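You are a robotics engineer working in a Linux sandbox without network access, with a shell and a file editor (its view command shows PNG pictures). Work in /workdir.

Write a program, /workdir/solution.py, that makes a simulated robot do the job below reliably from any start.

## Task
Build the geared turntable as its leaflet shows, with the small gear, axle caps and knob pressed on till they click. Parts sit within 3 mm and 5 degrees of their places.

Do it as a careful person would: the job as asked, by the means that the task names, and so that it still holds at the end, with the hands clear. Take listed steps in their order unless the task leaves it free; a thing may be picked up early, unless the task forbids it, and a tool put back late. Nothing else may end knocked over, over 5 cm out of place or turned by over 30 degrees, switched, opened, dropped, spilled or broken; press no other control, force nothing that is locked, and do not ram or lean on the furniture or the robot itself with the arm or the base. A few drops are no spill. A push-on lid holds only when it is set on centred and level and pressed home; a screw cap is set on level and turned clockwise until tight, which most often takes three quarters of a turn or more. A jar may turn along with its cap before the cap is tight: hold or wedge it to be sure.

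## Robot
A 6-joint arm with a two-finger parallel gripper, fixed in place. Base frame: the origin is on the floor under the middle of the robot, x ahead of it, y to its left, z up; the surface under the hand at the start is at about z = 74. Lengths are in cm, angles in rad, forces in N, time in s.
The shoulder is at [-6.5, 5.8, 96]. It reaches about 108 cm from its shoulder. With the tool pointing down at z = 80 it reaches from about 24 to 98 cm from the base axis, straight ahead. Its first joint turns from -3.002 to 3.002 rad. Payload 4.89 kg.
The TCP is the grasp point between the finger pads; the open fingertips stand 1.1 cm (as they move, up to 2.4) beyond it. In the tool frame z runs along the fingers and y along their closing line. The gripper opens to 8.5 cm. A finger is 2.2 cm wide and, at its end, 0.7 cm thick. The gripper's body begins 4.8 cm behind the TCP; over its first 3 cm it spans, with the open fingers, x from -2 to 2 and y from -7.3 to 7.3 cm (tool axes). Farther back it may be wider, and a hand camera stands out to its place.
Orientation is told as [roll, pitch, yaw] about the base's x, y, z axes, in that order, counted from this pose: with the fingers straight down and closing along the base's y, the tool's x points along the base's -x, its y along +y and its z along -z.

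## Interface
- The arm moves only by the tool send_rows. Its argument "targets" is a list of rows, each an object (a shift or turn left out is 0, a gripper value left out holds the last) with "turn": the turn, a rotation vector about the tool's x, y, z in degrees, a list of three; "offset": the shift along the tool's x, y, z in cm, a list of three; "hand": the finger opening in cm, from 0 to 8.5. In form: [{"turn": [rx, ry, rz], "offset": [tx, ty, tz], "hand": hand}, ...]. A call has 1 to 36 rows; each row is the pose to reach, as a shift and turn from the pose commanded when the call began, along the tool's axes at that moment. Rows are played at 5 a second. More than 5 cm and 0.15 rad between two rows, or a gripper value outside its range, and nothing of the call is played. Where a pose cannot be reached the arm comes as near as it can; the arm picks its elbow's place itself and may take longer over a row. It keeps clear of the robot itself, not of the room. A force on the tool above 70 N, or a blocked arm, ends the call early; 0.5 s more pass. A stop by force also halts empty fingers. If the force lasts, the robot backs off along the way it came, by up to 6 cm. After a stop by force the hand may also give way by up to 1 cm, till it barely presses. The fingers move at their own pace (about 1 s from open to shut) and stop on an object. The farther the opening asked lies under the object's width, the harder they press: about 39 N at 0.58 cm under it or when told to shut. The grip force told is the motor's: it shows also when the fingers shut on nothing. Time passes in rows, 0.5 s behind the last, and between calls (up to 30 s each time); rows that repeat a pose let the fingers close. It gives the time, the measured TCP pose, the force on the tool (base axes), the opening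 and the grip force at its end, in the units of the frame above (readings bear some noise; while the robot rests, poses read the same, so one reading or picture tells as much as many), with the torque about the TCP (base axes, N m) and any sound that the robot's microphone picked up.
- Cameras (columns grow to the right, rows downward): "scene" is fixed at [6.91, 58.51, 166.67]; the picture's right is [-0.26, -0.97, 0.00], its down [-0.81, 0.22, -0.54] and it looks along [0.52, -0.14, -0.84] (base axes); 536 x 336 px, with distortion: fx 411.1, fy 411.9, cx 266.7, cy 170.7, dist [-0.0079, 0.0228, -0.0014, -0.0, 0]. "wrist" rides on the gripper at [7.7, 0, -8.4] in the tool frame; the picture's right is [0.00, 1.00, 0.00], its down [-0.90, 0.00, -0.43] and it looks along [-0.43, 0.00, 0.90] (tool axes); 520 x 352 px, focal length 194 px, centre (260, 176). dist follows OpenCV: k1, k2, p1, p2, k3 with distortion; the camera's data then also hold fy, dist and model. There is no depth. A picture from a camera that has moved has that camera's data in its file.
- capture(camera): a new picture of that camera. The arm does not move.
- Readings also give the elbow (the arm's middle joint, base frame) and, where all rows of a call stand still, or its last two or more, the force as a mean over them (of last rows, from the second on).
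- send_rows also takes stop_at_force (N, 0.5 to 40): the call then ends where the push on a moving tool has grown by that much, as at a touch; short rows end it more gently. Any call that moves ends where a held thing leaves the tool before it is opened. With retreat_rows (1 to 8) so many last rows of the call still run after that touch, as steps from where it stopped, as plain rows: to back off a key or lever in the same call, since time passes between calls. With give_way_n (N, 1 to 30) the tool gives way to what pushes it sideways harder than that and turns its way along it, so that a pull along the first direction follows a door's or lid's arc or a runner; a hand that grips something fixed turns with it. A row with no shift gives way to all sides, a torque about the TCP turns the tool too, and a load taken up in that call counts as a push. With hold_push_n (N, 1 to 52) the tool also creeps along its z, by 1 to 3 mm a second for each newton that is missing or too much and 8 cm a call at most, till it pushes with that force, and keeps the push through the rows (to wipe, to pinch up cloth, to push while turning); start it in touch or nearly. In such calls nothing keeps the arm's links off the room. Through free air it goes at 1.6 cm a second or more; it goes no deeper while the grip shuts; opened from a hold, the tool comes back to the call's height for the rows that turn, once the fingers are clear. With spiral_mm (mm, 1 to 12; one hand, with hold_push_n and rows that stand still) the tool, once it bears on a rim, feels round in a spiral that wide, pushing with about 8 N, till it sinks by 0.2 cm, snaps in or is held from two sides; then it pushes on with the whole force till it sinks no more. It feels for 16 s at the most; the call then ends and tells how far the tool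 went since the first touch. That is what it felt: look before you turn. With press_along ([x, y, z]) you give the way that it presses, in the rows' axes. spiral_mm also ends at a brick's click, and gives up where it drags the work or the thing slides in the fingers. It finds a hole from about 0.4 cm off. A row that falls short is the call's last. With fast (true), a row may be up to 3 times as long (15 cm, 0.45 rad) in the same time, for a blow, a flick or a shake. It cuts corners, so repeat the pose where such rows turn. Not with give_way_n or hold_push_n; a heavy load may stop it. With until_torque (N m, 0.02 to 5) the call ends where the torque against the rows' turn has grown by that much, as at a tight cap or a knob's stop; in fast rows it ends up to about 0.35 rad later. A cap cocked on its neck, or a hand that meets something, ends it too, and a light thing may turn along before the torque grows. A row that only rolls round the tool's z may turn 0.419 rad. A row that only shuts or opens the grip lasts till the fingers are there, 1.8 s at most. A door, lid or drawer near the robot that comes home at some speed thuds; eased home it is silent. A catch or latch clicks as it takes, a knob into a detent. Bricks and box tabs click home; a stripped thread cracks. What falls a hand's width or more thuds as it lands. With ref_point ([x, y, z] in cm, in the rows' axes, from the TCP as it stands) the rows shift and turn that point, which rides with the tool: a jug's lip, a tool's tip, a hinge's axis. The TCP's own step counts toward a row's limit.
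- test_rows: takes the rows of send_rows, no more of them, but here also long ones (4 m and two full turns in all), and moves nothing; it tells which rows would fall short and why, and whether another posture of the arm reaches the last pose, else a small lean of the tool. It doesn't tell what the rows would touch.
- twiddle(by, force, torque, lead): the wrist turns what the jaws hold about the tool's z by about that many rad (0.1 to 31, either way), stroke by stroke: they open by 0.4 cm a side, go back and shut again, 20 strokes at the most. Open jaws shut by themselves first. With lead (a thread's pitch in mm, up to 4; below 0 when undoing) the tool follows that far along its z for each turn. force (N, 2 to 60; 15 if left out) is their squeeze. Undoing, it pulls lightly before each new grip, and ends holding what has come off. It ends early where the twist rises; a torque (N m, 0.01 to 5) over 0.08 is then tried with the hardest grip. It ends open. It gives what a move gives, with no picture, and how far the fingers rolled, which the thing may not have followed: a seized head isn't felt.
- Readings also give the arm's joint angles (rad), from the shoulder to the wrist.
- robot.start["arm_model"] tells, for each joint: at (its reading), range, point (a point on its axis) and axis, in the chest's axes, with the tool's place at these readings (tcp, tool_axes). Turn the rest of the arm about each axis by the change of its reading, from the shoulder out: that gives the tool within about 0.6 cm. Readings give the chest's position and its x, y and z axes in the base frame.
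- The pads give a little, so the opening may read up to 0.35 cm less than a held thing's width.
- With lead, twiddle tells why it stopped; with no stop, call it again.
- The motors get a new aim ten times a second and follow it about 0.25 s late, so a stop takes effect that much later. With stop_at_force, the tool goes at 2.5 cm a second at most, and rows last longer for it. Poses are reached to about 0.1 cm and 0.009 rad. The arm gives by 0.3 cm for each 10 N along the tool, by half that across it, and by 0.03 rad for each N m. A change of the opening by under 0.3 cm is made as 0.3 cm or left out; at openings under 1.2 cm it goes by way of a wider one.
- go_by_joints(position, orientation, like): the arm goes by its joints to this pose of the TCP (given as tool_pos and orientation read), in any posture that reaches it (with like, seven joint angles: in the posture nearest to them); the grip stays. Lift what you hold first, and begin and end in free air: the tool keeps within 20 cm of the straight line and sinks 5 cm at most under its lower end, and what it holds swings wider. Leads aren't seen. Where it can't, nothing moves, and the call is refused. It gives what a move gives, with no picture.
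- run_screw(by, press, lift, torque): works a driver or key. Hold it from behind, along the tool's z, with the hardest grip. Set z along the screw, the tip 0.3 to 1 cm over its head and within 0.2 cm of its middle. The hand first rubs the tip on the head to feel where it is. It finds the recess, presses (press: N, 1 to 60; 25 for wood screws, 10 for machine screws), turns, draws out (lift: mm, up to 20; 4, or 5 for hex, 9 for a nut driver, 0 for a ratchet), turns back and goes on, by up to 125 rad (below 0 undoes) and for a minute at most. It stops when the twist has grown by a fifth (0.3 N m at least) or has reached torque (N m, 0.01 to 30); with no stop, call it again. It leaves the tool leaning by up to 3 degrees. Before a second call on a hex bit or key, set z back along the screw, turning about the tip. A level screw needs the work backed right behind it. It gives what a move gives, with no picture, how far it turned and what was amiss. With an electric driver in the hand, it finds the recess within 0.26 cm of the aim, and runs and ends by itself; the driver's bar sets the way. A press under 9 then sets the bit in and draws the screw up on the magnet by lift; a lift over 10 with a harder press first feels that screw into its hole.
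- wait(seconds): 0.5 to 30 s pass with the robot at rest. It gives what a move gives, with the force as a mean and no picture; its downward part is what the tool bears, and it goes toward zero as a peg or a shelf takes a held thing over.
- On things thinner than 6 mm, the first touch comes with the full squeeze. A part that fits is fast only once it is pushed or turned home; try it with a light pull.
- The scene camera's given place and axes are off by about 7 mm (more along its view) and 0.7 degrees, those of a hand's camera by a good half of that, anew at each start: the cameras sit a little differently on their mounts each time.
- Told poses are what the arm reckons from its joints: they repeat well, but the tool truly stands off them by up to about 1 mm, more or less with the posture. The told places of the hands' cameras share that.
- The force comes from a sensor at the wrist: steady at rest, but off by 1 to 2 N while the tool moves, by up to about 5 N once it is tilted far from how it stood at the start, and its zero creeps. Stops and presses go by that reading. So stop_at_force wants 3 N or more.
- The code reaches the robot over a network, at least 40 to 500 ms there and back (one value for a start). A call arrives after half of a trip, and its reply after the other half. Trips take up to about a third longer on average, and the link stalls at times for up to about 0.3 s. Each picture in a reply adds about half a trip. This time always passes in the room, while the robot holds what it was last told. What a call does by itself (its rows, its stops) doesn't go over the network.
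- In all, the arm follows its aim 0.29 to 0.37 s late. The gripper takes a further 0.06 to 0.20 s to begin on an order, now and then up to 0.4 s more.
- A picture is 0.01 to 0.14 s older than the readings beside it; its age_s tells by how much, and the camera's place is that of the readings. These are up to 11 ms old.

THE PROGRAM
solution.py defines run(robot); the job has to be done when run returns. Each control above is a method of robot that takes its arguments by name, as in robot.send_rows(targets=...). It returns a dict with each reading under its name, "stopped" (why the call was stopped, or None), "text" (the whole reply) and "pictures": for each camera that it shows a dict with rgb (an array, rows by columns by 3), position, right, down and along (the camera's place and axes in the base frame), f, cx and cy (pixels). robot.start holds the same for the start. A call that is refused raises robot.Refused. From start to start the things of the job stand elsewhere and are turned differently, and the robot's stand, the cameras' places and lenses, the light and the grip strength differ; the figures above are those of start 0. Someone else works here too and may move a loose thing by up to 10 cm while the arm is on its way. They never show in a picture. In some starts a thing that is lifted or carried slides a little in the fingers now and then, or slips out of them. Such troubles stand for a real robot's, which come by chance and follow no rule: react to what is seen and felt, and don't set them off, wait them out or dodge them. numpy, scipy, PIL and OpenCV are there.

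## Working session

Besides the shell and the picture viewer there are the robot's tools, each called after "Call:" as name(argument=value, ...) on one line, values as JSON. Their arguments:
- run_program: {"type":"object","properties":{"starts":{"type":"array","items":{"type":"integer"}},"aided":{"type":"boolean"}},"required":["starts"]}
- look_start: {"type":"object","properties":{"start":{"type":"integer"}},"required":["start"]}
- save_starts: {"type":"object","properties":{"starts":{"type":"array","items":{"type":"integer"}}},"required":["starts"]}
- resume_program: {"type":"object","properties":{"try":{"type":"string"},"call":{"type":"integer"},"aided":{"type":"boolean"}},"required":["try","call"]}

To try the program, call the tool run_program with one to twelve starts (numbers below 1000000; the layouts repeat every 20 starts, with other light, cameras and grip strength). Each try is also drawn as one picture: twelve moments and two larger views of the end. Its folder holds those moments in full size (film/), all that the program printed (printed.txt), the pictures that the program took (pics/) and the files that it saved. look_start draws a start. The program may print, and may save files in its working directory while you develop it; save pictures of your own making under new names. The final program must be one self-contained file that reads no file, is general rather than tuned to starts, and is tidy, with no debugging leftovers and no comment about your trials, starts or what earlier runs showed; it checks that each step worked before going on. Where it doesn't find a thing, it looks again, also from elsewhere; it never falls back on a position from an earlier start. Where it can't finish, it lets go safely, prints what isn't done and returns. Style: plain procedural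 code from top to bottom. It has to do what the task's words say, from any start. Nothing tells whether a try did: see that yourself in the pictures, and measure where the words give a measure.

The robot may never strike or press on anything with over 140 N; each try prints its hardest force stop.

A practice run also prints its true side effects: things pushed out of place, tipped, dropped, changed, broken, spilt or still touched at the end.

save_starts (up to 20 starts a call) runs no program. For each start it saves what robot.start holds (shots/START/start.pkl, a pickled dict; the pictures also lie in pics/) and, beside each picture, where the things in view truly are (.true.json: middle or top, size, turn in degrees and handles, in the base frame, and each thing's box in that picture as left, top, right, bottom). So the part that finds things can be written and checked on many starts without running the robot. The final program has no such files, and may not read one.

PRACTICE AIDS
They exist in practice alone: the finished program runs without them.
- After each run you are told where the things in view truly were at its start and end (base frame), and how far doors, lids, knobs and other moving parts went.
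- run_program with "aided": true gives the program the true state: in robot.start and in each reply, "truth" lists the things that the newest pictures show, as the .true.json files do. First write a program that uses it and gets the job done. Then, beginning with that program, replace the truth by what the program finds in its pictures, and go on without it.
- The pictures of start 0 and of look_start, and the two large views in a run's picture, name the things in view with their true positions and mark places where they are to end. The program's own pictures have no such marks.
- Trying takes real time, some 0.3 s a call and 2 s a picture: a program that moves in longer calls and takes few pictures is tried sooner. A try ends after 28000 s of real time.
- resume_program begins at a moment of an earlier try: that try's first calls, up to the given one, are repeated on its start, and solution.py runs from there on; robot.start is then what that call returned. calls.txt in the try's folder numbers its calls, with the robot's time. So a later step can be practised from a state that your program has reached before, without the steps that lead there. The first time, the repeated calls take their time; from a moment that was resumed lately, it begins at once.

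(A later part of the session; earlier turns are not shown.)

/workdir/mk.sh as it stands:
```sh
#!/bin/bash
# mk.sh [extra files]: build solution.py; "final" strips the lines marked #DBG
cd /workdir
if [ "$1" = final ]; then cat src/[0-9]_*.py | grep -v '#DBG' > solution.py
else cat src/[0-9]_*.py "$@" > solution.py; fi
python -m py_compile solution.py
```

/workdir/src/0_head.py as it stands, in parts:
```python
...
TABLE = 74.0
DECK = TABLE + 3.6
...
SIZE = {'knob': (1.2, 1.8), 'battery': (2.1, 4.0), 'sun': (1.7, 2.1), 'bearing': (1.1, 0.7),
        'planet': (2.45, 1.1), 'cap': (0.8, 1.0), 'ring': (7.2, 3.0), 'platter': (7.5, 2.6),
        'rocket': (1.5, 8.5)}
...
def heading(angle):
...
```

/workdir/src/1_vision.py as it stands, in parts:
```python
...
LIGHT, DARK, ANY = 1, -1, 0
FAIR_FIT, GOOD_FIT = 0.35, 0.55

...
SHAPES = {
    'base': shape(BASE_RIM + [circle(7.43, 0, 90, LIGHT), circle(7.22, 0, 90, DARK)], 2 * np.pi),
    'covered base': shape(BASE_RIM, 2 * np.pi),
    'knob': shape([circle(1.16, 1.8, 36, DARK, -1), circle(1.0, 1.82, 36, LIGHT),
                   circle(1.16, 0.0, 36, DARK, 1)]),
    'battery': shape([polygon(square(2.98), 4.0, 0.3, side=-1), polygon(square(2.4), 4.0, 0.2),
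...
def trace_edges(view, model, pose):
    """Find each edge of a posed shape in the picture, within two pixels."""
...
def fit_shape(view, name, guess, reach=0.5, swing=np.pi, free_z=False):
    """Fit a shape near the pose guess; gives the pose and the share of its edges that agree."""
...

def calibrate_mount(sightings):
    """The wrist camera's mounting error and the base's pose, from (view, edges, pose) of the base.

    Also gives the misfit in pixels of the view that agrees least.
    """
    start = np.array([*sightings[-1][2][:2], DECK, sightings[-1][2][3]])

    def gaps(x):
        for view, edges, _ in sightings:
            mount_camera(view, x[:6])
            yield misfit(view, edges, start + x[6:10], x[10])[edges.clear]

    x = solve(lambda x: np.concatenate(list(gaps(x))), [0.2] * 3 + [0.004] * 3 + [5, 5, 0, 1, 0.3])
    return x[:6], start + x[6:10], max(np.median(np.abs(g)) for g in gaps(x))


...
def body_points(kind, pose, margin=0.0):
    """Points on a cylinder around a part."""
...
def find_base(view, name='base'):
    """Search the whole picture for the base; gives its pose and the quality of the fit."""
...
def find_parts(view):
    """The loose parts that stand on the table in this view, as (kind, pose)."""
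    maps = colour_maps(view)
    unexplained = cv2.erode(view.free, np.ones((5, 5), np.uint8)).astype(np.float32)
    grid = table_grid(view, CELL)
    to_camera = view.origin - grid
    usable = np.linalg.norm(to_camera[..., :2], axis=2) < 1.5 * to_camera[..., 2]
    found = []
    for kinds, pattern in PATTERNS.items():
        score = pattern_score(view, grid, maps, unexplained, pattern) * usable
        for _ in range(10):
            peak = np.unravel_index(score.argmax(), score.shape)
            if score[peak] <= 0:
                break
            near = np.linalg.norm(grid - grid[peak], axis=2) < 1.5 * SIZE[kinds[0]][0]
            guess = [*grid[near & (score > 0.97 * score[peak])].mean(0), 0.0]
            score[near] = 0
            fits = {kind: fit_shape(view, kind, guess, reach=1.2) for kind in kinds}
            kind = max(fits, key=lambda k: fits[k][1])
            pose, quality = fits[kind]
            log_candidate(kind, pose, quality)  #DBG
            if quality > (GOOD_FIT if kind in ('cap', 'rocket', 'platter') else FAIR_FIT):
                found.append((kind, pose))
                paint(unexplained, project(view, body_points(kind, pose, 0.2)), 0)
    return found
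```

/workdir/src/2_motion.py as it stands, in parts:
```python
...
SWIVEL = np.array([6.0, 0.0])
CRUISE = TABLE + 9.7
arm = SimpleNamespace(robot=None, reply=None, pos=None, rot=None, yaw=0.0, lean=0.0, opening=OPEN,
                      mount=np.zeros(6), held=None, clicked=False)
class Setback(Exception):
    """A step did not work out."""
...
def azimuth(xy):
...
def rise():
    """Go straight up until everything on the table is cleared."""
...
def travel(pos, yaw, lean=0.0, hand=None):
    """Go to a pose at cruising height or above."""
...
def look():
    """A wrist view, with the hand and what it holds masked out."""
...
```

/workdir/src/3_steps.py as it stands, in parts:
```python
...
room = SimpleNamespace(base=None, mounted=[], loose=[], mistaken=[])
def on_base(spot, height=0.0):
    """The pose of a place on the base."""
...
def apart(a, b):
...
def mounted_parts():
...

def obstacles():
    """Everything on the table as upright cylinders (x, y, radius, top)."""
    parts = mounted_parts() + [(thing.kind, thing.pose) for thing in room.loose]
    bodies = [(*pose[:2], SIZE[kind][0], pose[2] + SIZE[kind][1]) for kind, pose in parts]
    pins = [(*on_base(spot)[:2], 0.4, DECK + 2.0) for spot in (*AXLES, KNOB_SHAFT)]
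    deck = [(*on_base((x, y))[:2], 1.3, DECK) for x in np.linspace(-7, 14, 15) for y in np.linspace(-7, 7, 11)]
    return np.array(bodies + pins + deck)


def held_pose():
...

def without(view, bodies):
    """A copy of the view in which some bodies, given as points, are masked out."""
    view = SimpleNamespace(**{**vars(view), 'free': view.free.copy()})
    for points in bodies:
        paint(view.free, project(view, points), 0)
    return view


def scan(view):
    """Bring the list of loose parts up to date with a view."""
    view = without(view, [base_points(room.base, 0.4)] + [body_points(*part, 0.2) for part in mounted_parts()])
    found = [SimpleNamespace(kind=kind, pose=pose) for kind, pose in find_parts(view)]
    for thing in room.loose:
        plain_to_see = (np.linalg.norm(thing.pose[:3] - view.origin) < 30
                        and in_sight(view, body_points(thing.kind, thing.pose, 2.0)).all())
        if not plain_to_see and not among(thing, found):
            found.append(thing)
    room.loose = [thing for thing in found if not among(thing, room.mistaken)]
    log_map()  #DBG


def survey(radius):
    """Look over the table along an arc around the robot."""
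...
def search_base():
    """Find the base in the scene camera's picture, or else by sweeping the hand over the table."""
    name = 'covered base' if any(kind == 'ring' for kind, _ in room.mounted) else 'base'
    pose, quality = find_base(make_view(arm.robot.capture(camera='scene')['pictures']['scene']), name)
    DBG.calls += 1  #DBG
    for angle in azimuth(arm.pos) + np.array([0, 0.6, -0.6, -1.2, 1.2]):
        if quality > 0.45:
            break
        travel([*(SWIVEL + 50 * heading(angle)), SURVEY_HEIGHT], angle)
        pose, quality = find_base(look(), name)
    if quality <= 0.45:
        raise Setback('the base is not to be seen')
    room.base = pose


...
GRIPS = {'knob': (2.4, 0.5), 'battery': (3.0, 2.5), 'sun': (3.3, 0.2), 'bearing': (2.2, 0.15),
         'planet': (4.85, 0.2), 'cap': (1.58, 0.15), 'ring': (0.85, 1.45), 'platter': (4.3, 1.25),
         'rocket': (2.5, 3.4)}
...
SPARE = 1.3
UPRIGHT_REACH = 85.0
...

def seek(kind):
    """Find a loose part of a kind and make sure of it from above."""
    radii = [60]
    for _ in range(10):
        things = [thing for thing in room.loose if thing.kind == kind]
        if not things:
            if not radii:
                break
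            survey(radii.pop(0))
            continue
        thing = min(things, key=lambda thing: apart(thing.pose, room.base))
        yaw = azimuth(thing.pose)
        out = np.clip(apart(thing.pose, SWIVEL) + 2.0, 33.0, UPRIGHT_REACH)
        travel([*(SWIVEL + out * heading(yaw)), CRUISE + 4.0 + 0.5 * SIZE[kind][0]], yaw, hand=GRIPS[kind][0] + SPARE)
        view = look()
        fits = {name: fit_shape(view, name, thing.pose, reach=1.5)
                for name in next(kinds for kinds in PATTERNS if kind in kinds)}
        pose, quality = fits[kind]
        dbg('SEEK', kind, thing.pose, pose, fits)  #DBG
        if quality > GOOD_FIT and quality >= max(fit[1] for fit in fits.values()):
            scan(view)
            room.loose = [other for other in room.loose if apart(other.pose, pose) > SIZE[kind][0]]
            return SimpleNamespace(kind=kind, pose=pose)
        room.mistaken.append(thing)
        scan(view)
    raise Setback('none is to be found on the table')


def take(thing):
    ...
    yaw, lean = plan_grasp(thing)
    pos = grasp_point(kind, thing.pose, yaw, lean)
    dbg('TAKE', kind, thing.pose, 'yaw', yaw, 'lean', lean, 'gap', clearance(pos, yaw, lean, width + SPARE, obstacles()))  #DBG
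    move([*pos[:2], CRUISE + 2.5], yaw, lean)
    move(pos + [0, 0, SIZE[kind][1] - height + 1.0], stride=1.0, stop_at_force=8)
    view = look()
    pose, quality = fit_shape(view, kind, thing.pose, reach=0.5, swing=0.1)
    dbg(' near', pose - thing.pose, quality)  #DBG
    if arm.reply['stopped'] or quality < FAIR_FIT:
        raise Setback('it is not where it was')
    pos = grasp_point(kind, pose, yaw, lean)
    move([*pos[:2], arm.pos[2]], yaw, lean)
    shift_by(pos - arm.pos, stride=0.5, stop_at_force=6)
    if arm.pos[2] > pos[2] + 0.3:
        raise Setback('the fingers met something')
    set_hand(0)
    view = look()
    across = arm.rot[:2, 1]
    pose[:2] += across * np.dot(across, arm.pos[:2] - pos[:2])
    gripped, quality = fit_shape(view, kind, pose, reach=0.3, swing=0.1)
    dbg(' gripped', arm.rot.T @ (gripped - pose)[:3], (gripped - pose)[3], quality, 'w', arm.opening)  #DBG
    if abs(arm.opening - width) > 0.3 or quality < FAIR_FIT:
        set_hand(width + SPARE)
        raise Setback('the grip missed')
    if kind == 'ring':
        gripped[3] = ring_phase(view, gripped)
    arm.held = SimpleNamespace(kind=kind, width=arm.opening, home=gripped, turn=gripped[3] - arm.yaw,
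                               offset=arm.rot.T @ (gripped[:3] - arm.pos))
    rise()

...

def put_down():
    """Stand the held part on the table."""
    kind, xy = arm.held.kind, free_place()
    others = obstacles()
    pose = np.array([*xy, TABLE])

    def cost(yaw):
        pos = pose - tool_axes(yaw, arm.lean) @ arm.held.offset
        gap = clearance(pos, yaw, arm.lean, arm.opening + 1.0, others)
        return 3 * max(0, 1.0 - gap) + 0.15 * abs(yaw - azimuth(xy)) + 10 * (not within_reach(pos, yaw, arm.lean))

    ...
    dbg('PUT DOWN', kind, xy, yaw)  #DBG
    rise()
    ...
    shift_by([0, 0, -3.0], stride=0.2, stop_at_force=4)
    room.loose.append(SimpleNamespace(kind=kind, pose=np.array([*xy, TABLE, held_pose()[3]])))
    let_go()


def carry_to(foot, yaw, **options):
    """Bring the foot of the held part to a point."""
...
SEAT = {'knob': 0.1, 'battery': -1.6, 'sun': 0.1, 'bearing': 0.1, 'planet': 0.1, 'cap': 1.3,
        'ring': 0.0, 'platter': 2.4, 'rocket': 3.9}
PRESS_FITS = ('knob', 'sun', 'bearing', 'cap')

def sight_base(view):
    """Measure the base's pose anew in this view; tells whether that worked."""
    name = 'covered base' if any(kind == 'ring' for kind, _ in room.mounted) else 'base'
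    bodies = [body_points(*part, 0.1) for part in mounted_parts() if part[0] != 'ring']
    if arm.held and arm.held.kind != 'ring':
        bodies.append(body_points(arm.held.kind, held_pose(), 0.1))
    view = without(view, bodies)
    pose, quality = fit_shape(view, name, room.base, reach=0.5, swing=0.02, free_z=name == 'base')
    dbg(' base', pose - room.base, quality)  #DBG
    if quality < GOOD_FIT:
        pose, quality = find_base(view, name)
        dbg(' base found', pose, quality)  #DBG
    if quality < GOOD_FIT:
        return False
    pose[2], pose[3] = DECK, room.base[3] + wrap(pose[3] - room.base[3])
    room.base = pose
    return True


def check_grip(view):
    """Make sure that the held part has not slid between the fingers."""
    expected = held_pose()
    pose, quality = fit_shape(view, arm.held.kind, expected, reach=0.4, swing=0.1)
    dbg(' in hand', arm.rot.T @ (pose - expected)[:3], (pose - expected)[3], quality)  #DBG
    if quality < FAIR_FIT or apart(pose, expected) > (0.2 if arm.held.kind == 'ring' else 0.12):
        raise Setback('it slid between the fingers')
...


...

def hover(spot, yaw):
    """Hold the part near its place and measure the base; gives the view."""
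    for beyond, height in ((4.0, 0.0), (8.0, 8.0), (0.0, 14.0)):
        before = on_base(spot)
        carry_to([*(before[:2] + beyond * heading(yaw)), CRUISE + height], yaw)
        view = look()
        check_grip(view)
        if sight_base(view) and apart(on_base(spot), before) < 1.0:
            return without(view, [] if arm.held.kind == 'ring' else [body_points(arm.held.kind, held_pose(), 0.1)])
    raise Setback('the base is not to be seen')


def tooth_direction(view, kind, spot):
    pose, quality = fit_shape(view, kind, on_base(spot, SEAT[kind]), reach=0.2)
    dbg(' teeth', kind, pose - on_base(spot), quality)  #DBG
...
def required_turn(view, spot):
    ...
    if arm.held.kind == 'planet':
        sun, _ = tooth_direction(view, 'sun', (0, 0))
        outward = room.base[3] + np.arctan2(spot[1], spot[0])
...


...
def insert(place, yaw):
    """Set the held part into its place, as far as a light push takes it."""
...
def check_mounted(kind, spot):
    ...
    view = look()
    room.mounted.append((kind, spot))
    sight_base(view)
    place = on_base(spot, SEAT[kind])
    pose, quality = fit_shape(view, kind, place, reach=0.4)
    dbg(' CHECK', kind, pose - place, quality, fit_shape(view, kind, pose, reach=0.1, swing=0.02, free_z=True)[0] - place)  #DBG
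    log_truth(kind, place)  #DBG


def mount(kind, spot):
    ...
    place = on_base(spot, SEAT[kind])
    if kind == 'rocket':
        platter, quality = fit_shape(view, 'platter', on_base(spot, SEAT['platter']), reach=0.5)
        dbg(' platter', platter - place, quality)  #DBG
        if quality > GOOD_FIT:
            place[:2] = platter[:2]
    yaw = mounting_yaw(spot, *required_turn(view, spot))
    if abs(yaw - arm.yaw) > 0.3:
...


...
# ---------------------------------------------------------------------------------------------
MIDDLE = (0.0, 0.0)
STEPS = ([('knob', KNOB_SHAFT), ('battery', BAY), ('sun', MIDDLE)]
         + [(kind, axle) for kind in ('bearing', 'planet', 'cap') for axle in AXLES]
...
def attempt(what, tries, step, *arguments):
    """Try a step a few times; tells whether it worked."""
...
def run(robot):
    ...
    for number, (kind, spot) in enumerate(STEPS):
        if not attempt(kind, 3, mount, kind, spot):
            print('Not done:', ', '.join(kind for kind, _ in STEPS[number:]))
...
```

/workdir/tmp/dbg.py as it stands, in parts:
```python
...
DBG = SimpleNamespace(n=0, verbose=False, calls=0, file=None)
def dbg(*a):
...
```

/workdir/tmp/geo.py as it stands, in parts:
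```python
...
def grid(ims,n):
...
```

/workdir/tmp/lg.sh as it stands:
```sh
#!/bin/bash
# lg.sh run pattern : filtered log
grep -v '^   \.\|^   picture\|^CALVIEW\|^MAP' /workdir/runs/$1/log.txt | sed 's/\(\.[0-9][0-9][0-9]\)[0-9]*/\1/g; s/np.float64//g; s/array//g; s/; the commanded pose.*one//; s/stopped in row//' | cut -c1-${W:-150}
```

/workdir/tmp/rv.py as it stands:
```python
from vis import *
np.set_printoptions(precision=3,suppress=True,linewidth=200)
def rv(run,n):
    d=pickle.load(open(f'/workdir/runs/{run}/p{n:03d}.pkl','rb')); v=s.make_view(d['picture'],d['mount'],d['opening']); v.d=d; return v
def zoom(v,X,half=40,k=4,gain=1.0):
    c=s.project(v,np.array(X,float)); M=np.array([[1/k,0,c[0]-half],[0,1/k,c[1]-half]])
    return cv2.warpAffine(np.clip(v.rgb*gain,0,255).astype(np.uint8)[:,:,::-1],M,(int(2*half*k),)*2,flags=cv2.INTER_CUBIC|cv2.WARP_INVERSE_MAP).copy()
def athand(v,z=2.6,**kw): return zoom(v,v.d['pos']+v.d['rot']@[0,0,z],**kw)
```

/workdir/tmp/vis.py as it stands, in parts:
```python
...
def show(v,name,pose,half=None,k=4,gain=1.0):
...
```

View /workdir/runs/015_start6/film.png

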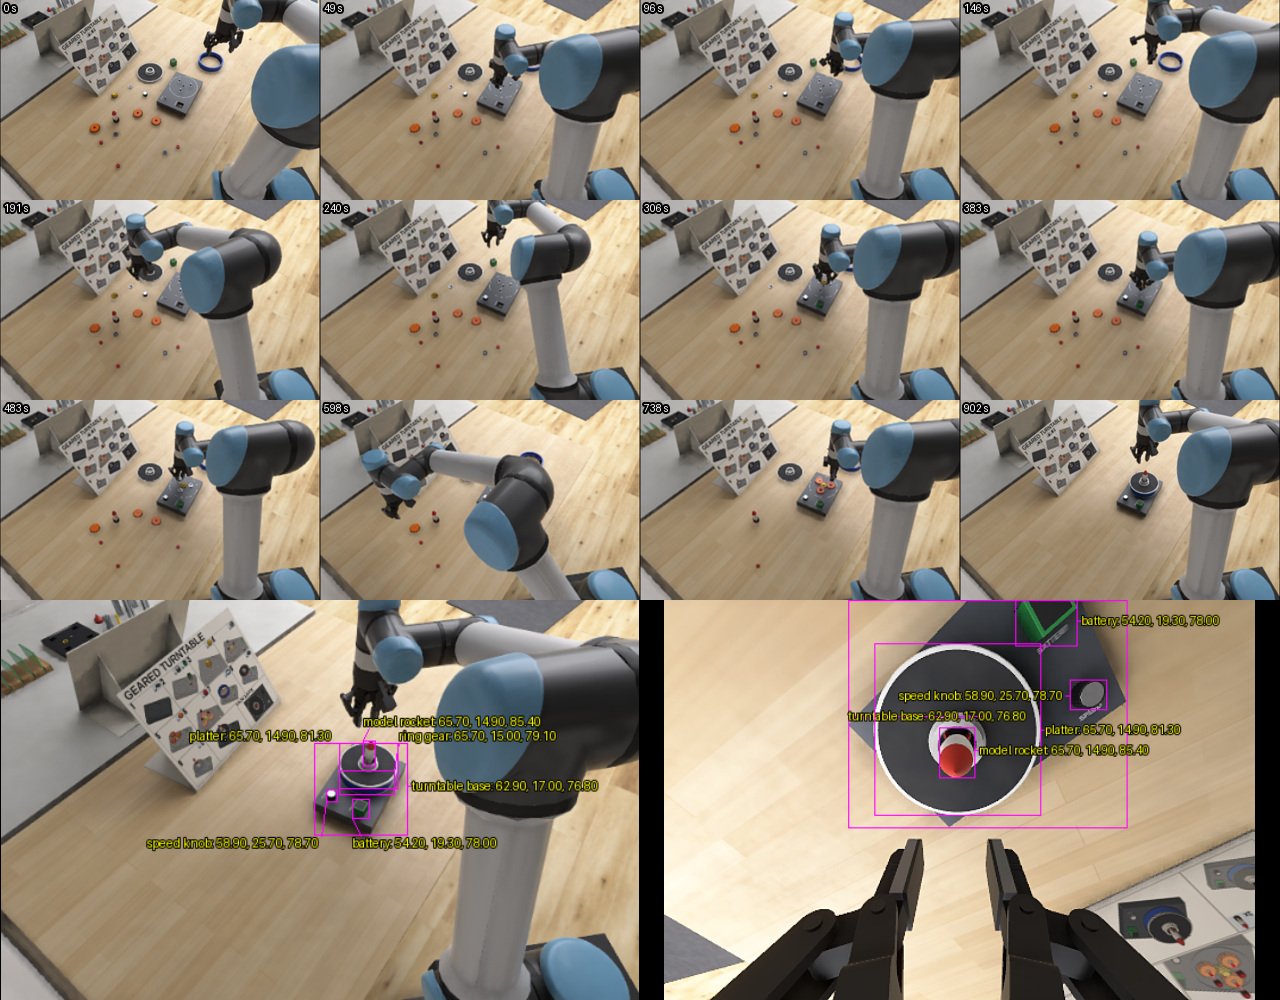

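```bash
cd /workdir && grep -h 'CAL\|SETBACK base' runs/015_start6/log.txt | cut -c1-120; grep -h 'CAL\|SETBACK base' runs/014_start6/log.txt | cut -c1-120 | head -6; grep -B1 'SEEK bearing .77' runs/015_start4/log.txt | sed 's/.*bearing.: //' | cut -c1-100; for r in 0 3 4 5 7; do grep -h '^CAL ' runs/015_start$r/log.txt; done; W=200 tmp/lg.sh 015_start5 | grep -B4 -A3 SETBACK
cd tmp; cat > t_p.py <<'E'
from rv import *
ims=[]
for n in (1,2,3,4,5,6,7,8):
    v=rv('015_start6',n); ims.append(np.clip(v.rgb[:,:,::-1],0,255).astype(np.uint8))
    print(n,[ (t['centre'],t['yaw']) for t in v.d['truth'] if t['name']=='turntable base'])
cv2.imwrite('a.png',cv2.resize(grid(ims,4),None,fx=.7,fy=.7,interpolation=cv2.INTER_AREA))
E
python t_p.py
```

```text
CALVIEW [66.125 14.21  77.618  2.497] 0.4457831325301205
CALVIEW [65.405 14.386 77.933  2.497] 0.44545454545454544
CALVIEW [60.076 18.25  77.761  5.64 ] 0.37628865979381443
CALVIEW [61.288 18.101 77.461  5.637] 0.34600760456273766
SETBACK base the base is not where it was
CALVIEW [66.323 14.59  77.791  2.498] 0.4246987951807229
CALVIEW [65.406 14.343 77.897  2.498] 0.47575757575757577
CALVIEW [60.114 18.178 77.637  5.638] 0.3877551020408163
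CALVIEW [64.231 24.719 77.647  4.067] 0.3793103448275862
CALVIEW [65.973 15.098 78.169  2.497] 0.5921787709497207
CAL [ 0.291 -0.377  0.453  0.006 -0.001  0.003] [65.729 14.812 77.6    2.495] 218.5024112707249
SETBACK base the views of the base disagree
CALVIEW [65.866 14.6   78.575  2.497] 0.9759036144578314
CALVIEW [65.379 14.851 77.639  2.496] 0.9879154078549849
CALVIEW [65.519 14.712 77.554  2.497] 0.996268656716418
CALVIEW [65.919 14.717 77.558  2.497] 0.9395017793594306
CALVIEW [65.985 15.001 77.563  2.497] 0.9967637540453075
CAL [ 0.156 -0.512  0.937  0.001  0.005  0.   ] [65.714 14.886 77.6    2.498] 0.20900746876738766
CALVIEW [66.371 14.621 77.772  2.498] 0.4457831325301205
CALVIEW [65.316 14.309 77.771  2.498] 0.4578313253012048
CALVIEW [54.514 16.936 77.57   5.622] 0.43455497382198954
CALVIEW [61.326 13.18  77.848  0.903] 0.3515981735159817
CALVIEW [60.692 13.617 77.806  2.48 ] 0.41830065359477125
CAL [-1.296 -0.939 -0.146  0.009 -0.01  -0.002] [62.432 12.776 77.6    2.467] 227.9768955428456
   picture 32 call 113
(array([77.606, 45.691, 74.   ,  0.068]), 0.3875)}
--
   picture 57 call 179
(array([77.594, 45.688, 74.   ,  0.   ]), 0.5125)}
--
   picture 70 call 221
(array([77.601, 45.677, 74.   ,  0.   ]), 0.55)}
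--
   picture 77 call 235
(array([77.59 , 45.685, 74.   ,  0.   ]), 0.4375)}
--
   picture 92 call 265
(array([77.587, 45.691, 74.   ,  0.   ]), 0.4125)}
CAL [-0.091 -0.033  0.244  0.     0.002  0.001] [60.011 42.345 77.6    5.555] 0.2109167108483061
CAL [-0.266  0.293 -0.77   0.008  0.002 -0.003] [47.14  38.991 77.6    4.023] 0.1851762913271535
CAL [-0.177  0.214  0.06   0.006  0.008 -0.005] [60.034 30.635 77.6    4.702] 0.2554795180850718
CAL [-0.069  0.139  0.239 -0.002  0.01  -0.   ] [71.517 10.572 77.6    4.711] 0.1809209755331787
CAL [ 0.252 -0.222 -0.405 -0.005 -0.004  0.006] [44.831 49.4   77.6    5.423] 0.21336120968228375
 TRUE [(([-0.05, -0.05]), 48.0, 0, (0.0))]
SEEK cap [72.748 30.211 74.     0.   ] [72.704 30.183 74.     0.   ] {'cap': (([72.704, 30.183, 74.   ,  0.   ]), 0.979)}
TAKE cap [72.704 30.183 74.     0.   ] yaw 0.424 lean 0.0 gap 4.480
 near [ 0.485 -0.485  0.     0.   ] 0.0
SETBACK cap it is not where it was
SEEK cap [96.336  8.92  74.     0.   ] [96.382  8.854 74.     0.   ] {'cap': (([96.382,  8.854, 74.   ,  0.   ]), 1.0)}
TAKE cap [96.382  8.854 74.     0.   ] yaw 0.097 lean 0.15 gap 5.465
 near [-0.039  0.006  0.     0.   ] 1.0
1 [([62.9, 17.0, 76.8], 143.0)]
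2 [([62.9, 17.0, 76.8], 143.0)]
3 [([62.9, 17.0, 76.8], 143.0)]
4 [([62.9, 17.0, 76.8], 143.0)]
5 [([62.9, 17.0, 76.8], 143.0)]
6 [([62.9, 17.0, 76.8], 143.0)]
7 [([62.9, 17.0, 76.8], 143.0)]
8 [([62.9, 17.0, 76.8], 143.0)]
```

View /workdir/tmp/a.png

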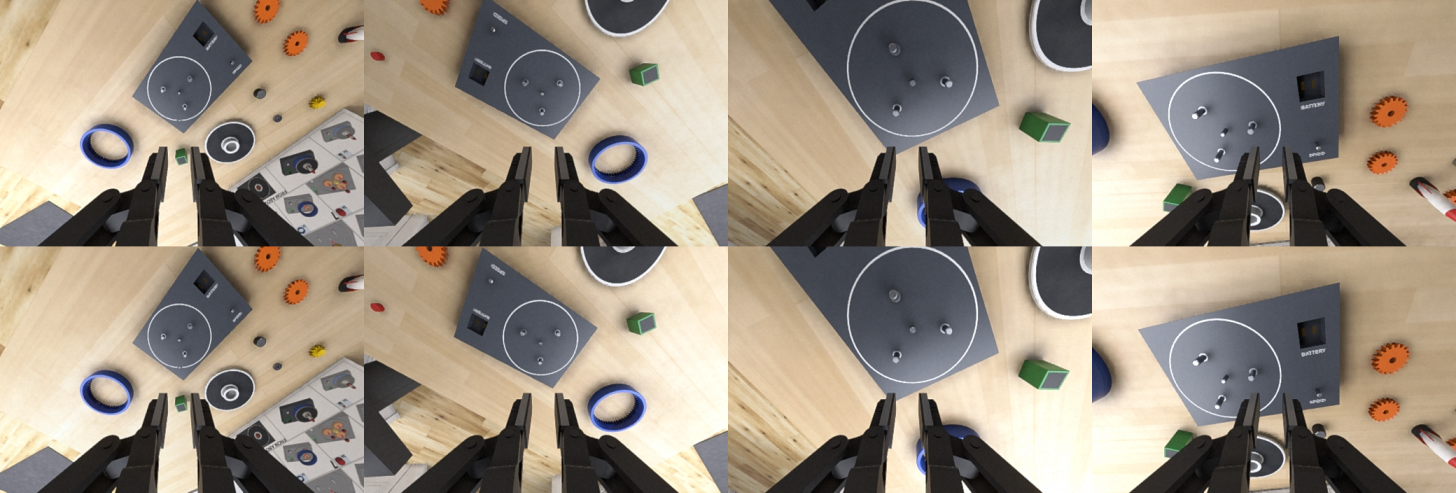

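```bash
cd /workdir/tmp && cat > stats.py <<'E'
import sys,re,glob,numpy as np
from collections import defaultdict
np.set_printoptions(precision=2,suppress=True,linewidth=200)
D=defaultdict(list)
num=lambda s:[float(x) for x in re.findall(r'-?\d+\.?\d*(?:e-?\d+)?',s.replace('float64',''))]
for f in sum([glob.glob(f'/workdir/runs/{a}*/log.txt') for a in sys.argv[1:]],[]):
    kind=None
    for l in open(f):
        w=l.split()
        if not w: continue
        if w[0]=='SEEK': last=l
        if w[0]=='TAKE':
            kind=w[1]; m=re.search(r"'%s': \(array\(.*?\), ([\d.]+)\)"%kind,last)
            if m: D[kind,'seek q'].append(float(m.group(1)))
        n=num(l)
        if w[0]=='near': D[kind,'near q'].append(n[-1])
        if w[0]=='gripped': D[kind,'grip q'].append(n[4]); D[kind,'width'].append(n[5])
        if w[0]=='in': D[kind,'hand q'].append(n[-1]); D[kind,'hand d'].append(np.hypot(n[0],n[1]))
        if w[0]=='LOWERED': D[kind,'lowered'].append(n[0])
        if w[0]=='SPIRAL': D[kind,'spiral'].append(n[0])
        if w[0]=='PRESS' and 'snap' in l: D[kind,'snapF'].append(n[0]); D[kind,'snapz'].append(n[1])
        if w[0]=='CHECK': D[kind,'check q'].append(n[4]); D[kind,'check d'].append(np.hypot(n[0],n[1]))
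        if w[0]=='base' and w[1]!='found': D[kind,'base q'].append(n[-1])
for k in 'knob battery sun bearing planet cap ring platter rocket'.split():
    print(k,len(D[k,'near q']),' | '.join(f"{s} {np.percentile(v,[0,50,100])}" for (kk,s),v in D.items() if kk==k and v))
E
python stats.py 015; cat > t_p.py <<'E'
from rv import *
ims=[]
for n in (32,57,70,77,92):
    v=rv('015_start4',n); p,q=s.fit_shape(v,'bearing',[77.6,45.68,74,0],reach=.5); print(p,q,np.linalg.norm(v.origin-p[:3]))
    ims+=[zoom(v,p[:3],half=16,k=8),show(v,'bearing',p,half=16,k=8)]
cv2.imwrite('a.png',grid(ims[::2]+ims[1::2],5))
E
python t_p.py
```

```text
knob 6 seek q [0.69 0.99 1.  ] | near q [0.68 0.99 1.  ] | grip q [0.75 0.96 0.98] | width [2.35 2.35 2.38] | hand q [0.75 0.87 0.98] | hand d [0.01 0.02 0.03] | base q [0.87 0.95 0.99] | lowered [0.16 1.12 1.19] | spiral [0.   0.05 0.17] | check q [0.71 0.85 0.89] | check d [0.   0.03 0.06] | snapF [15. 24. 33.] | snapz [-0.02 -0.    0.01]
battery 7 seek q [0.62 0.72 0.9 ] | near q [0.74 0.86 0.99] | grip q [0.62 0.79 0.96] | width [2.99 3.   3.  ] | hand q [0.59 0.71 0.79] | hand d [0.01 0.05 0.05] | base q [0.87 0.99 1.  ] | lowered [-0.01  0.75  1.51] | spiral [0.   0.02 0.05] | check q [0.8  0.89 0.99] | check d [0.02 0.03 0.09]
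sun 7 seek q [0.59 0.68 0.74] | near q [0.69 0.8  0.82] | grip q [0.67 0.76 0.8 ] | width [3.32 3.33 3.33] | hand q [0.6  0.74 0.82] | hand d [0.01 0.02 0.03] | base q [0.96 0.97 1.  ] | lowered [0.14 1.2  1.24] | spiral [0.09 0.14 0.16] | snapF [24. 24. 42.] | snapz [-0.11 -0.08 -0.03] | check q [0.68 0.75 0.82] | check d [0.01 0.02 0.02]
bearing 18 seek q [0.57 0.76 0.99] | near q [0.6  0.87 1.  ] | grip q [0.66 0.9  1.  ] | width [2.11 2.19 2.21] | hand q [0.46 0.89 1.  ] | hand d [0.   0.03 0.04] | base q [0.92 0.98 1.  ] | lowered [1.77 1.81 1.89] | spiral [1.56 1.7  1.76] | check q [0.53 0.76 0.85] | check d [0.01 0.03 0.04]
planet 16 seek q [0.72 0.74 0.81] | near q [0.86 0.89 0.93] | grip q [0.84 0.88 0.92] | width [4.83 4.84 4.85] | hand q [0.79 0.84 0.91] | hand d [0.   0.02 0.03] | base q [0.92 0.98 1.  ] | lowered [-0.    0.04  1.19] | spiral [-0.02  0.03  0.05] | check q [0.65 0.68 0.71] | check d [0.02 0.03 0.08]
cap 17 seek q [0.88 0.98 1.  ] | near q [0. 1. 1.] | grip q [0.82 0.92 1.  ] | width [1.55 1.56 1.61] | hand q [0.55 0.76 1.  ] | hand d [0.01 0.02 0.09] | base q [0.92 0.98 1.  ] | lowered [0.11 0.49 0.57] | snapF [15. 24. 33.] | snapz [-0.15 -0.08 -0.03] | check q [0.6  0.83 0.96] | check d [0.01 0.01 0.04] | spiral [0.06 0.11 0.13]
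ring 5 seek q [0.78 0.78 0.86] | near q [0.76 0.8  0.82] | grip q [0.72 0.83 0.9 ] | width [0.84 0.88 0.89] | hand q [0.71 0.72 0.86] | hand d [0.01 0.02 0.05] | base q [0.62 0.82 0.89] | lowered [-0.01  0.03  0.06] | check q [0.58 0.6  0.65] | check d [0.02 0.07 0.13]
platter 5 seek q [0.97 0.98 0.99] | near q [0.99 1.   1.  ] | grip q [1. 1. 1.] | width [4.31 4.32 4.4 ] | hand q [0.97 0.99 1.  ] | hand d [0.   0.01 0.02] | base q [0.   0.97 1.  ] | lowered [0.01 0.02 0.3 ] | check q [0.99 0.99 0.99] | check d [0.03 0.05 0.54] | spiral [-0.13 -0.13 -0.13]
rocket 6 seek q [0.93 0.99 1.  ] | near q [0.95 0.98 1.  ] | grip q [0.94 0.94 1.  ] | width [2.39 2.42 2.45] | hand q [0.51 0.78 1.  ] | hand d [0.02 0.03 0.06] | base q [0.   0.99 1.  ] | lowered [-0.29 -0.26 -0.22] | check q [0.61 0.76 0.86] | check d [0.01 0.07 0.37]
[77.616 45.695 74.     0.   ] 0.425 23.943067983900097
[77.588 45.692 74.     0.   ] 0.45 23.69078831010244
[77.603 45.677 74.     0.   ] 0.55 23.820149370113487
[77.586 45.683 74.     0.   ] 0.4375 23.662593284554465
[77.591 45.693 74.     0.   ] 0.35 23.920733470916304
```

View /workdir/tmp/a.png

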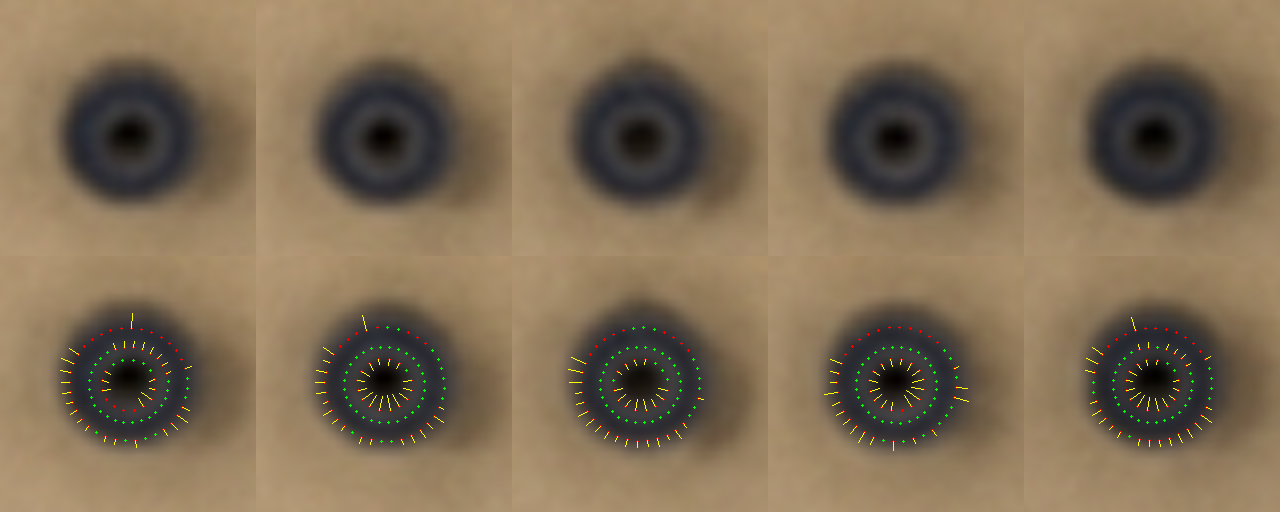

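```bash
cd /workdir && for r in 0 3 5 7; do echo == $r; tmp/lg.sh 015_start$r | awk '/SEEK ring/{f=1} f' | grep -v 'SEEK\|near\|gripped\|teeth\|wants\|aligned\|in hand' | cut -c1-100; done
```

```text
== 0
TAKE ring [90.132 11.05  74.     0.   ] yaw 0.130 lean 0.0 gap 13.313
 base [-0.015 -0.016 -0.008  0.   ] 0.854
 LOWERED 0.033 None
 base [0.019 0.006 0.    0.   ] 0.791
 CHECK ring [0.018 0.015 0.    0.   ] 0.578 [ 0.023  0.01  -0.014  0.   ]
 TRUE [(([ 0.03, -0.02]), -75.0, 0, (0.0))]
TAKE platter [79.814 48.768 74.     0.   ] yaw 0.583 lean 0.0 gap 3.879
 base [-0.035  0.06   0.     0.   ] 0.9
 LOWERED 0.010 None
 base [-0.008 -0.043  0.     0.001] 1.0
 CHECK platter [-0.038  0.014  0.     0.   ] 0.985 [-0.038  0.015  0.     0.   ]
 TRUE [(([-0.03, -0.04]), -43.0, 0, (0.0))]
TAKE rocket [93.349 39.587 74.     0.   ] yaw 0.425 lean 0.35 gap 5.651
PUT DOWN rocket [82.347 32.067] 0.397
TAKE rocket [82.335 32.04  74.    -0.026] yaw 0.397 lean 0.0 gap 4.205
 base [ 0.035 -0.011  0.    -0.001] 1.0
 platter [-0.046  0.01  -1.5    0.   ] 0.969
 LOWERED -0.259 None
 base [-0.017  0.016  0.     0.001] 1.0
 CHECK rocket [ 0.005 -0.004  0.     0.   ] 0.756 [-0.006 -0.011  0.074  0.   ]
 TRUE [(([ 0.05, -0.04]), -68.0, 0, (-0.4))]
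== 3
TAKE ring [94.194 25.708 74.     0.   ] yaw 0.908 lean 0.0 gap 4.512
 base [-0.017 -0.052  0.013 -0.001] 0.885
 LOWERED 0.017 None
 base [ 0.031  0.023  0.    -0.   ] 0.623
 CHECK ring [0.01  0.015 0.    0.   ] 0.645 [0.011 0.019 0.018 0.   ]
 TRUE [(([-0.07,  0.  ]), 69.0, 0, (0.0))]
TAKE platter [76.677 40.456 74.     0.   ] yaw 0.519 lean 0.0 gap 8.886
 base [0.113 0.194 0.    0.004] 0.818
 LOWERED 0.300 None
 SPIRAL -0.129  3: it sank and bears again, or is held from two sides
 base [0. 0. 0. 0.] 0.0
 base found None 0.0
 CHECK platter [-0.183 -0.508  0.     0.   ] 0.985 [-0.184 -0.506  0.026  0.   ]
 TRUE [(([-0.18, -0.49]), 148.0, 0, (0.0))]
TAKE rocket [55.387 23.306 74.     0.   ] yaw 0.440 lean 0.0 gap 2.940
 base [-0.16  -0.239  0.    -0.003] 0.0
 base found None 0.0
 base [-0.16  -0.219  0.    -0.005] 1.0
 platter [-0.05  -0.283 -1.5    0.   ] 0.937
 LOWERED -0.259 None
 base [0.064 0.006 0.    0.001] 0.948
 CHECK rocket [-0.174 -0.326  0.     0.   ] 0.861 [-0.1   -0.242 -0.676  0.   ]
 TRUE [(([-0.19, -0.28]), 139.0, 0, (-0.4))]
== 5
TAKE ring [ 65.497 -30.197  74.      0.   ] yaw -0.469 lean 0.0 gap 11.743
 base [-0.005  0.005 -0.044  0.   ] 0.850
 LOWERED -0.006 None
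 base [ 0.007 -0.014  0.     0.001] 0.771
 CHECK ring [ 0.081 -0.015  0.     0.   ] 0.582 [ 0.079 -0.019 -0.021  0.   ]
 TRUE [(([ 0.07, -0.1 ]), -4.0, 0, (0.0))]
TAKE platter [ 93.342 -14.448  74.      0.   ] yaw -0.163 lean 0.0 gap 7.568
 base [-0.019 -0.018  0.    -0.001] 0.933
 LOWERED 0.019 None
 base [ 0.028  0.016  0.    -0.   ] 0.975
 CHECK platter [ 0.051 -0.001  0.     0.   ] 0.985 [0.052 0.    0.009 0.   ]
 TRUE [(([ 0.06, -0.1 ]), 170.0, 0, (0.0))]
TAKE rocket [61.745 34.504 74.     0.   ] yaw 0.554 lean 0.0 gap 8.670
 base [-0.027  0.019  0.     0.   ] 0.982
 platter [ 0.046 -0.008 -1.5    0.   ] 0.969
 LOWERED -0.219 None
 base [ 0.03  -0.009  0.     0.001] 0.987
 CHECK rocket [0.002 0.018 0.    0.   ] 0.777 [ 0.067  0.023 -0.387  0.   ]
 TRUE [(([ 0.06, -0.11]), -97.0, 0, (-0.4))]
== 7
TAKE ring [78.595 25.863 74.     0.   ] yaw 0.342 lean 0.0 gap 5.357
 base [-0.028  0.035 -0.005 -0.001] 0.861
 LOWERED 0.057 None
 base [0.037 0.009 0.    0.001] 0.772
 CHECK ring [0.098 0.086 0.    0.   ] 0.623 [0.103 0.089 0.    0.   ]
 TRUE [(([0.02, 0.19]), 171.0, 0, (0.0))]
TAKE platter [72.328 48.879 74.     0.   ] yaw 0.635 lean 0.0 gap 6.505
 base [-0.042  0.033  0.    -0.   ] 0.969
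 LOWERED 0.010 None
 base [ 0.001 -0.024  0.    -0.   ] 0.977
 CHECK platter [-0.01   0.027  0.     0.   ] 0.985 [-0.011  0.026 -0.004  0.   ]
 TRUE [(([-0.04,  0.08]), -41.0, 0, (0.0))]
TAKE rocket [18.647 57.027 74.     0.   ] yaw 1.352 lean 0.0 gap 8.684
 base [ 0.011 -0.008  0.    -0.001] 0.984
 platter [-0.022  0.035 -1.5    0.   ] 0.977
 LOWERED -0.269 None
 base [-0.019 -0.018  0.     0.   ] 1.0
 CHECK rocket [-0.055 -0.044  0.     0.   ] 0.710 [ 0.076  0.108 -0.986  0.   ]
 TRUE [(([-0.04,  0.11]), 9.0, 0, (-0.4))]
```

```bash
cd /workdir && cat > tmp/ed.py <<'E'
V,M,S,H='/workdir/src/1_vision.py','/workdir/src/2_motion.py','/workdir/src/3_steps.py','/workdir/src/0_head.py'
def sub(p,a,b):
    t=open(p).read(); assert t.count(a)==1,(p,t.count(a),a); open(p,'w').write(t.replace(a,b))
def redo(p,name,new):
    """replace the top-level def 'name'"""
    import re
    t=open(p).read(); m=re.search(r'^def %s\(.*?(?=^\S|\Z)'%name,t[t.index('def %s('%name):].replace('def','def',1),re.S|re.M)
    a=t.index('def %s('%name); m=re.search(r'\n\n\n(?=\S)|\Z',t[a:]); b=a+m.start()
    open(p,'w').write(t[:a]+new.strip('\n')+('\n' if m.group()=='' else '')+t[b:] if new.strip() else t[:a]+t[a+m.end():])
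E
python - <<'E'
import sys; sys.path.insert(0,'tmp')
from ed import *
sub(V,"found.append((kind, pose))","found.append(SimpleNamespace(kind=kind, pose=pose, quality=quality))")
sub(V,'"""The loose parts that stand on the table in this view, as (kind, pose)."""','"""The loose parts that stand on the table in this view."""')
sub(V,"FAIR_FIT, GOOD_FIT = 0.35, 0.55","FAINT_FIT, FAIR_FIT, GOOD_FIT = 0.3, 0.42, 0.55")
sub(V,"'platter') else FAIR_FIT)","'platter') else FAINT_FIT)")
sub(S,"found = [SimpleNamespace(kind=kind, pose=pose) for kind, pose in find_parts(view)]","found = [thing for thing in find_parts(view) if apart(thing.pose, room.base) < 70]")
redo(S,'calibrate','''
def fit_deck(view, guess):
    """Fit the base in the view of a camera whose height is not known well."""
    best = (guess, 0.0)
    for height in (0.0, 0.7, -0.7, 1.4, -1.4):
        fit = fit_shape(view, 'base', guess + [0, 0, height, 0], reach=3.0, swing=0.06, free_z=True)
        best = max(best, fit, key=lambda fit: fit[1])
        if best[1] > 0.8:
            break
    return best


def calibrate():
    """Look at the base from several sides to learn just how the wrist camera is mounted."""
    sightings = []
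    for turn, back, height in ((0, 0, 28), (-1.7, 1, 23), (-1.2, 5, 12.5), (0.6, 1, 12.5), (1.7, 4, 16)):
        yaw = azimuth(room.base) - 0.2 + turn
        travel([*(room.base[:2] + back * heading(yaw)), TABLE + height], yaw, hand=2.0)
        view = look()
        pose, quality = fit_deck(view, room.base)
        dbg('CALVIEW', pose, quality)  #DBG
        if quality < GOOD_FIT:
            raise Setback('it is not where it was')
        sightings.append((view, trace_edges(view, SHAPES['base'], pose), pose))
        room.base = np.array([*pose[:2], DECK, pose[3]])
        if len(sightings) == 1:
            arm.mount, room.base, _ = calibrate_mount(sightings)
    mount, base, worst = calibrate_mount(sightings)
    dbg('CAL', mount, base, worst)  #DBG
    if worst > 0.5:
        raise Setback('the views of it disagree')
    arm.mount, room.base = mount, base
''')
redo(S,'seek','''
def seek(kind):
    """Find a loose part of a kind and make sure of it from above."""
    radii = [60]
    for _ in range(12):
        things = [thing for thing in room.loose if thing.kind == kind]
        if not things:
            if not radii:
                break
            survey(radii.pop(0))
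            continue
        thing = max(things, key=lambda thing: min(thing.quality, 0.6) - 0.001 * apart(thing.pose, room.base))
        yaw = azimuth(thing.pose)
        out = np.clip(apart(thing.pose, SWIVEL) + 2.0, 33.0, UPRIGHT_REACH)
        travel([*(SWIVEL + out * heading(yaw)), CRUISE + 4.0 + 0.5 * SIZE[kind][0]], yaw, hand=GRIPS[kind][0] + SPARE)
        view = look()
        room.loose = [other for other in room.loose if other is not thing]
        scan(view)
        seen = any(other.kind == kind and apart(other.pose, thing.pose) < 1.5 for other in room.loose)
        pose, quality = fit_shape(view, kind, thing.pose, reach=1.5)
        dbg('SEEK', kind, thing.pose, pose, seen, quality)  #DBG
        if quality > (FAINT_FIT if seen else GOOD_FIT):
            room.loose = [other for other in room.loose if apart(other.pose, pose) > SIZE[kind][0]]
            return SimpleNamespace(kind=kind, pose=pose)
    raise Setback('none is to be found on the table')
''')
sub(S,"""    if arm.reply['stopped'] or quality < FAIR_FIT:
        raise Setback('it is not where it was')
""","""    if arm.reply['stopped'] or quality < FAIR_FIT:
        room.mistaken.append(thing)
        raise Setback('it is not where it was')
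""")
sub(S,"pose=np.array([*xy, TABLE, held_pose()[3]])))","pose=np.array([*xy, TABLE, held_pose()[3]]), quality=1.0))")
sub(S,"'rocket': 3.9}","'rocket': 3.5}")
sub(S,"abs(arm.opening - width) > 0.3 or quality < FAIR_FIT","abs(arm.opening - width) > 0.3 or quality < FAINT_FIT")
sub(S,"if quality < FAIR_FIT or apart(pose, expected) > (0.2 if arm.held.kind == 'ring' else 0.12):","if quality < FAINT_FIT or apart(pose, expected) > 0.13:")
redo(S,'sight_base','''
def sight_base(view):
    """Measure anew where the base is, by its deck or else by the disc that covers the deck.

    Tells whether it was near its old place; if not, it is searched for in the whole view.
    """
    cover = top_cover()
    bodies = [body_points(*part, 0.1) for part in mounted_parts() if part[0] not in ('ring', 'platter')]
    view = without(view, bodies if cover != 'platter' else [])
    if cover:
        pose, quality = fit_shape(view, cover, on_base(MIDDLE, SEAT[cover]), reach=1.0)
    else:
        pose, quality = fit_shape(view, 'base', room.base, reach=0.7, swing=0.03, free_z=True)
    dbg(' base', pose - room.base, quality)  #DBG
    near = quality > (FAIR_FIT if cover else GOOD_FIT)
    if not near:
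        pose, quality = find_base(view, 'covered base' if cover else 'base')
        dbg(' base found', pose, quality)  #DBG
    if near or quality > GOOD_FIT:
        room.base = np.array([*pose[:2], DECK, pose[3]])
    return near
''')
sub(S,'''def obstacles():''','''def top_cover():
    """The uppermost disc that hides the deck, if any."""
    return next((kind for kind, _ in reversed(room.mounted) if kind in ('ring', 'platter')), None)


def obstacles():''')
sub(S,"name = 'covered base' if any(kind == 'ring' for kind, _ in room.mounted) else 'base'","name = 'covered base' if top_cover() else 'base'")
redo(S,'hover','''
def hover(spot, yaw):
    """Hold the part near its place and measure the base; gives the view."""
    kind = arm.held.kind
    first = (6.5, 7.0) if kind == 'platter' else (4.0, 0.0)
    for beyond, height in (first, first, (9.0, 16.0), first):
        carry_to([*(on_base(spot)[:2] + beyond * heading(yaw)), CRUISE + height], yaw)
        view = look()
        check_grip(view)
        view = without(view, [] if kind == 'ring' else [held_outline()])
        if sight_base(view) and (beyond, height) == first:
            return view
    raise Setback('the base is not to be seen')
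''')
sub(S,'''def without(view, bodies):''','''def held_outline():
    points = body_points(arm.held.kind, held_pose(), 0.1)
    if arm.held.kind == 'platter':
        points[:, 2] = np.minimum(points[:, 2], held_pose()[2] + 1.2)
    return points


def without(view, bodies):''')
sub(S,"""    if kind == 'rocket':
        platter, quality = fit_shape(view, 'platter', on_base(spot, SEAT['platter']), reach=0.5)
        dbg(' platter', platter - place, quality)  #DBG
        if quality > GOOD_FIT:
            place[:2] = platter[:2]
""","")
sub(S,"""    room.mounted.append((kind, spot))
    sight_base(view)
    place = on_base(spot, SEAT[kind])
    pose, quality = fit_shape(view, kind, place, reach=0.4)
""","""    if kind not in ('ring', 'platter'):
        sight_base(view)
    room.mounted.append((kind, spot))
    place = on_base(spot, SEAT[kind])
    pose, quality = fit_shape(view, kind, place, reach=0.6)
""")
sub(S,"""            put_down()
        rise()
    except Setback:
        rise()
""","""            put_down()
    except Setback:
        pass
    travel([*arm.pos[:2], max(arm.pos[2], CRUISE + 6.0)], arm.yaw, arm.lean)
    if room.base is not None:
        scan(look())
""")
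sub(S,"MIDDLE = (0.0, 0.0)\n","")
sub(H,"BAY = ","MIDDLE = np.array([0.0, 0.0])\nBAY = ")
sub(S,"'sun', (0, 0))","'sun', MIDDLE)")
sub(S,"if not attempt(kind, 3, mount, kind, spot):","if not attempt(kind, 4, mount, kind, spot):")
sub('tmp/stats.py',"""m=re.search(r"'%s': \\(array\\(.*?\\), ([\\d.]+)\\)"%kind,last)""","m=re.search(r'([\\d.]+)$',last.strip())")
E
./mk.sh tmp/dbg.py
```

```text
(no output)
```

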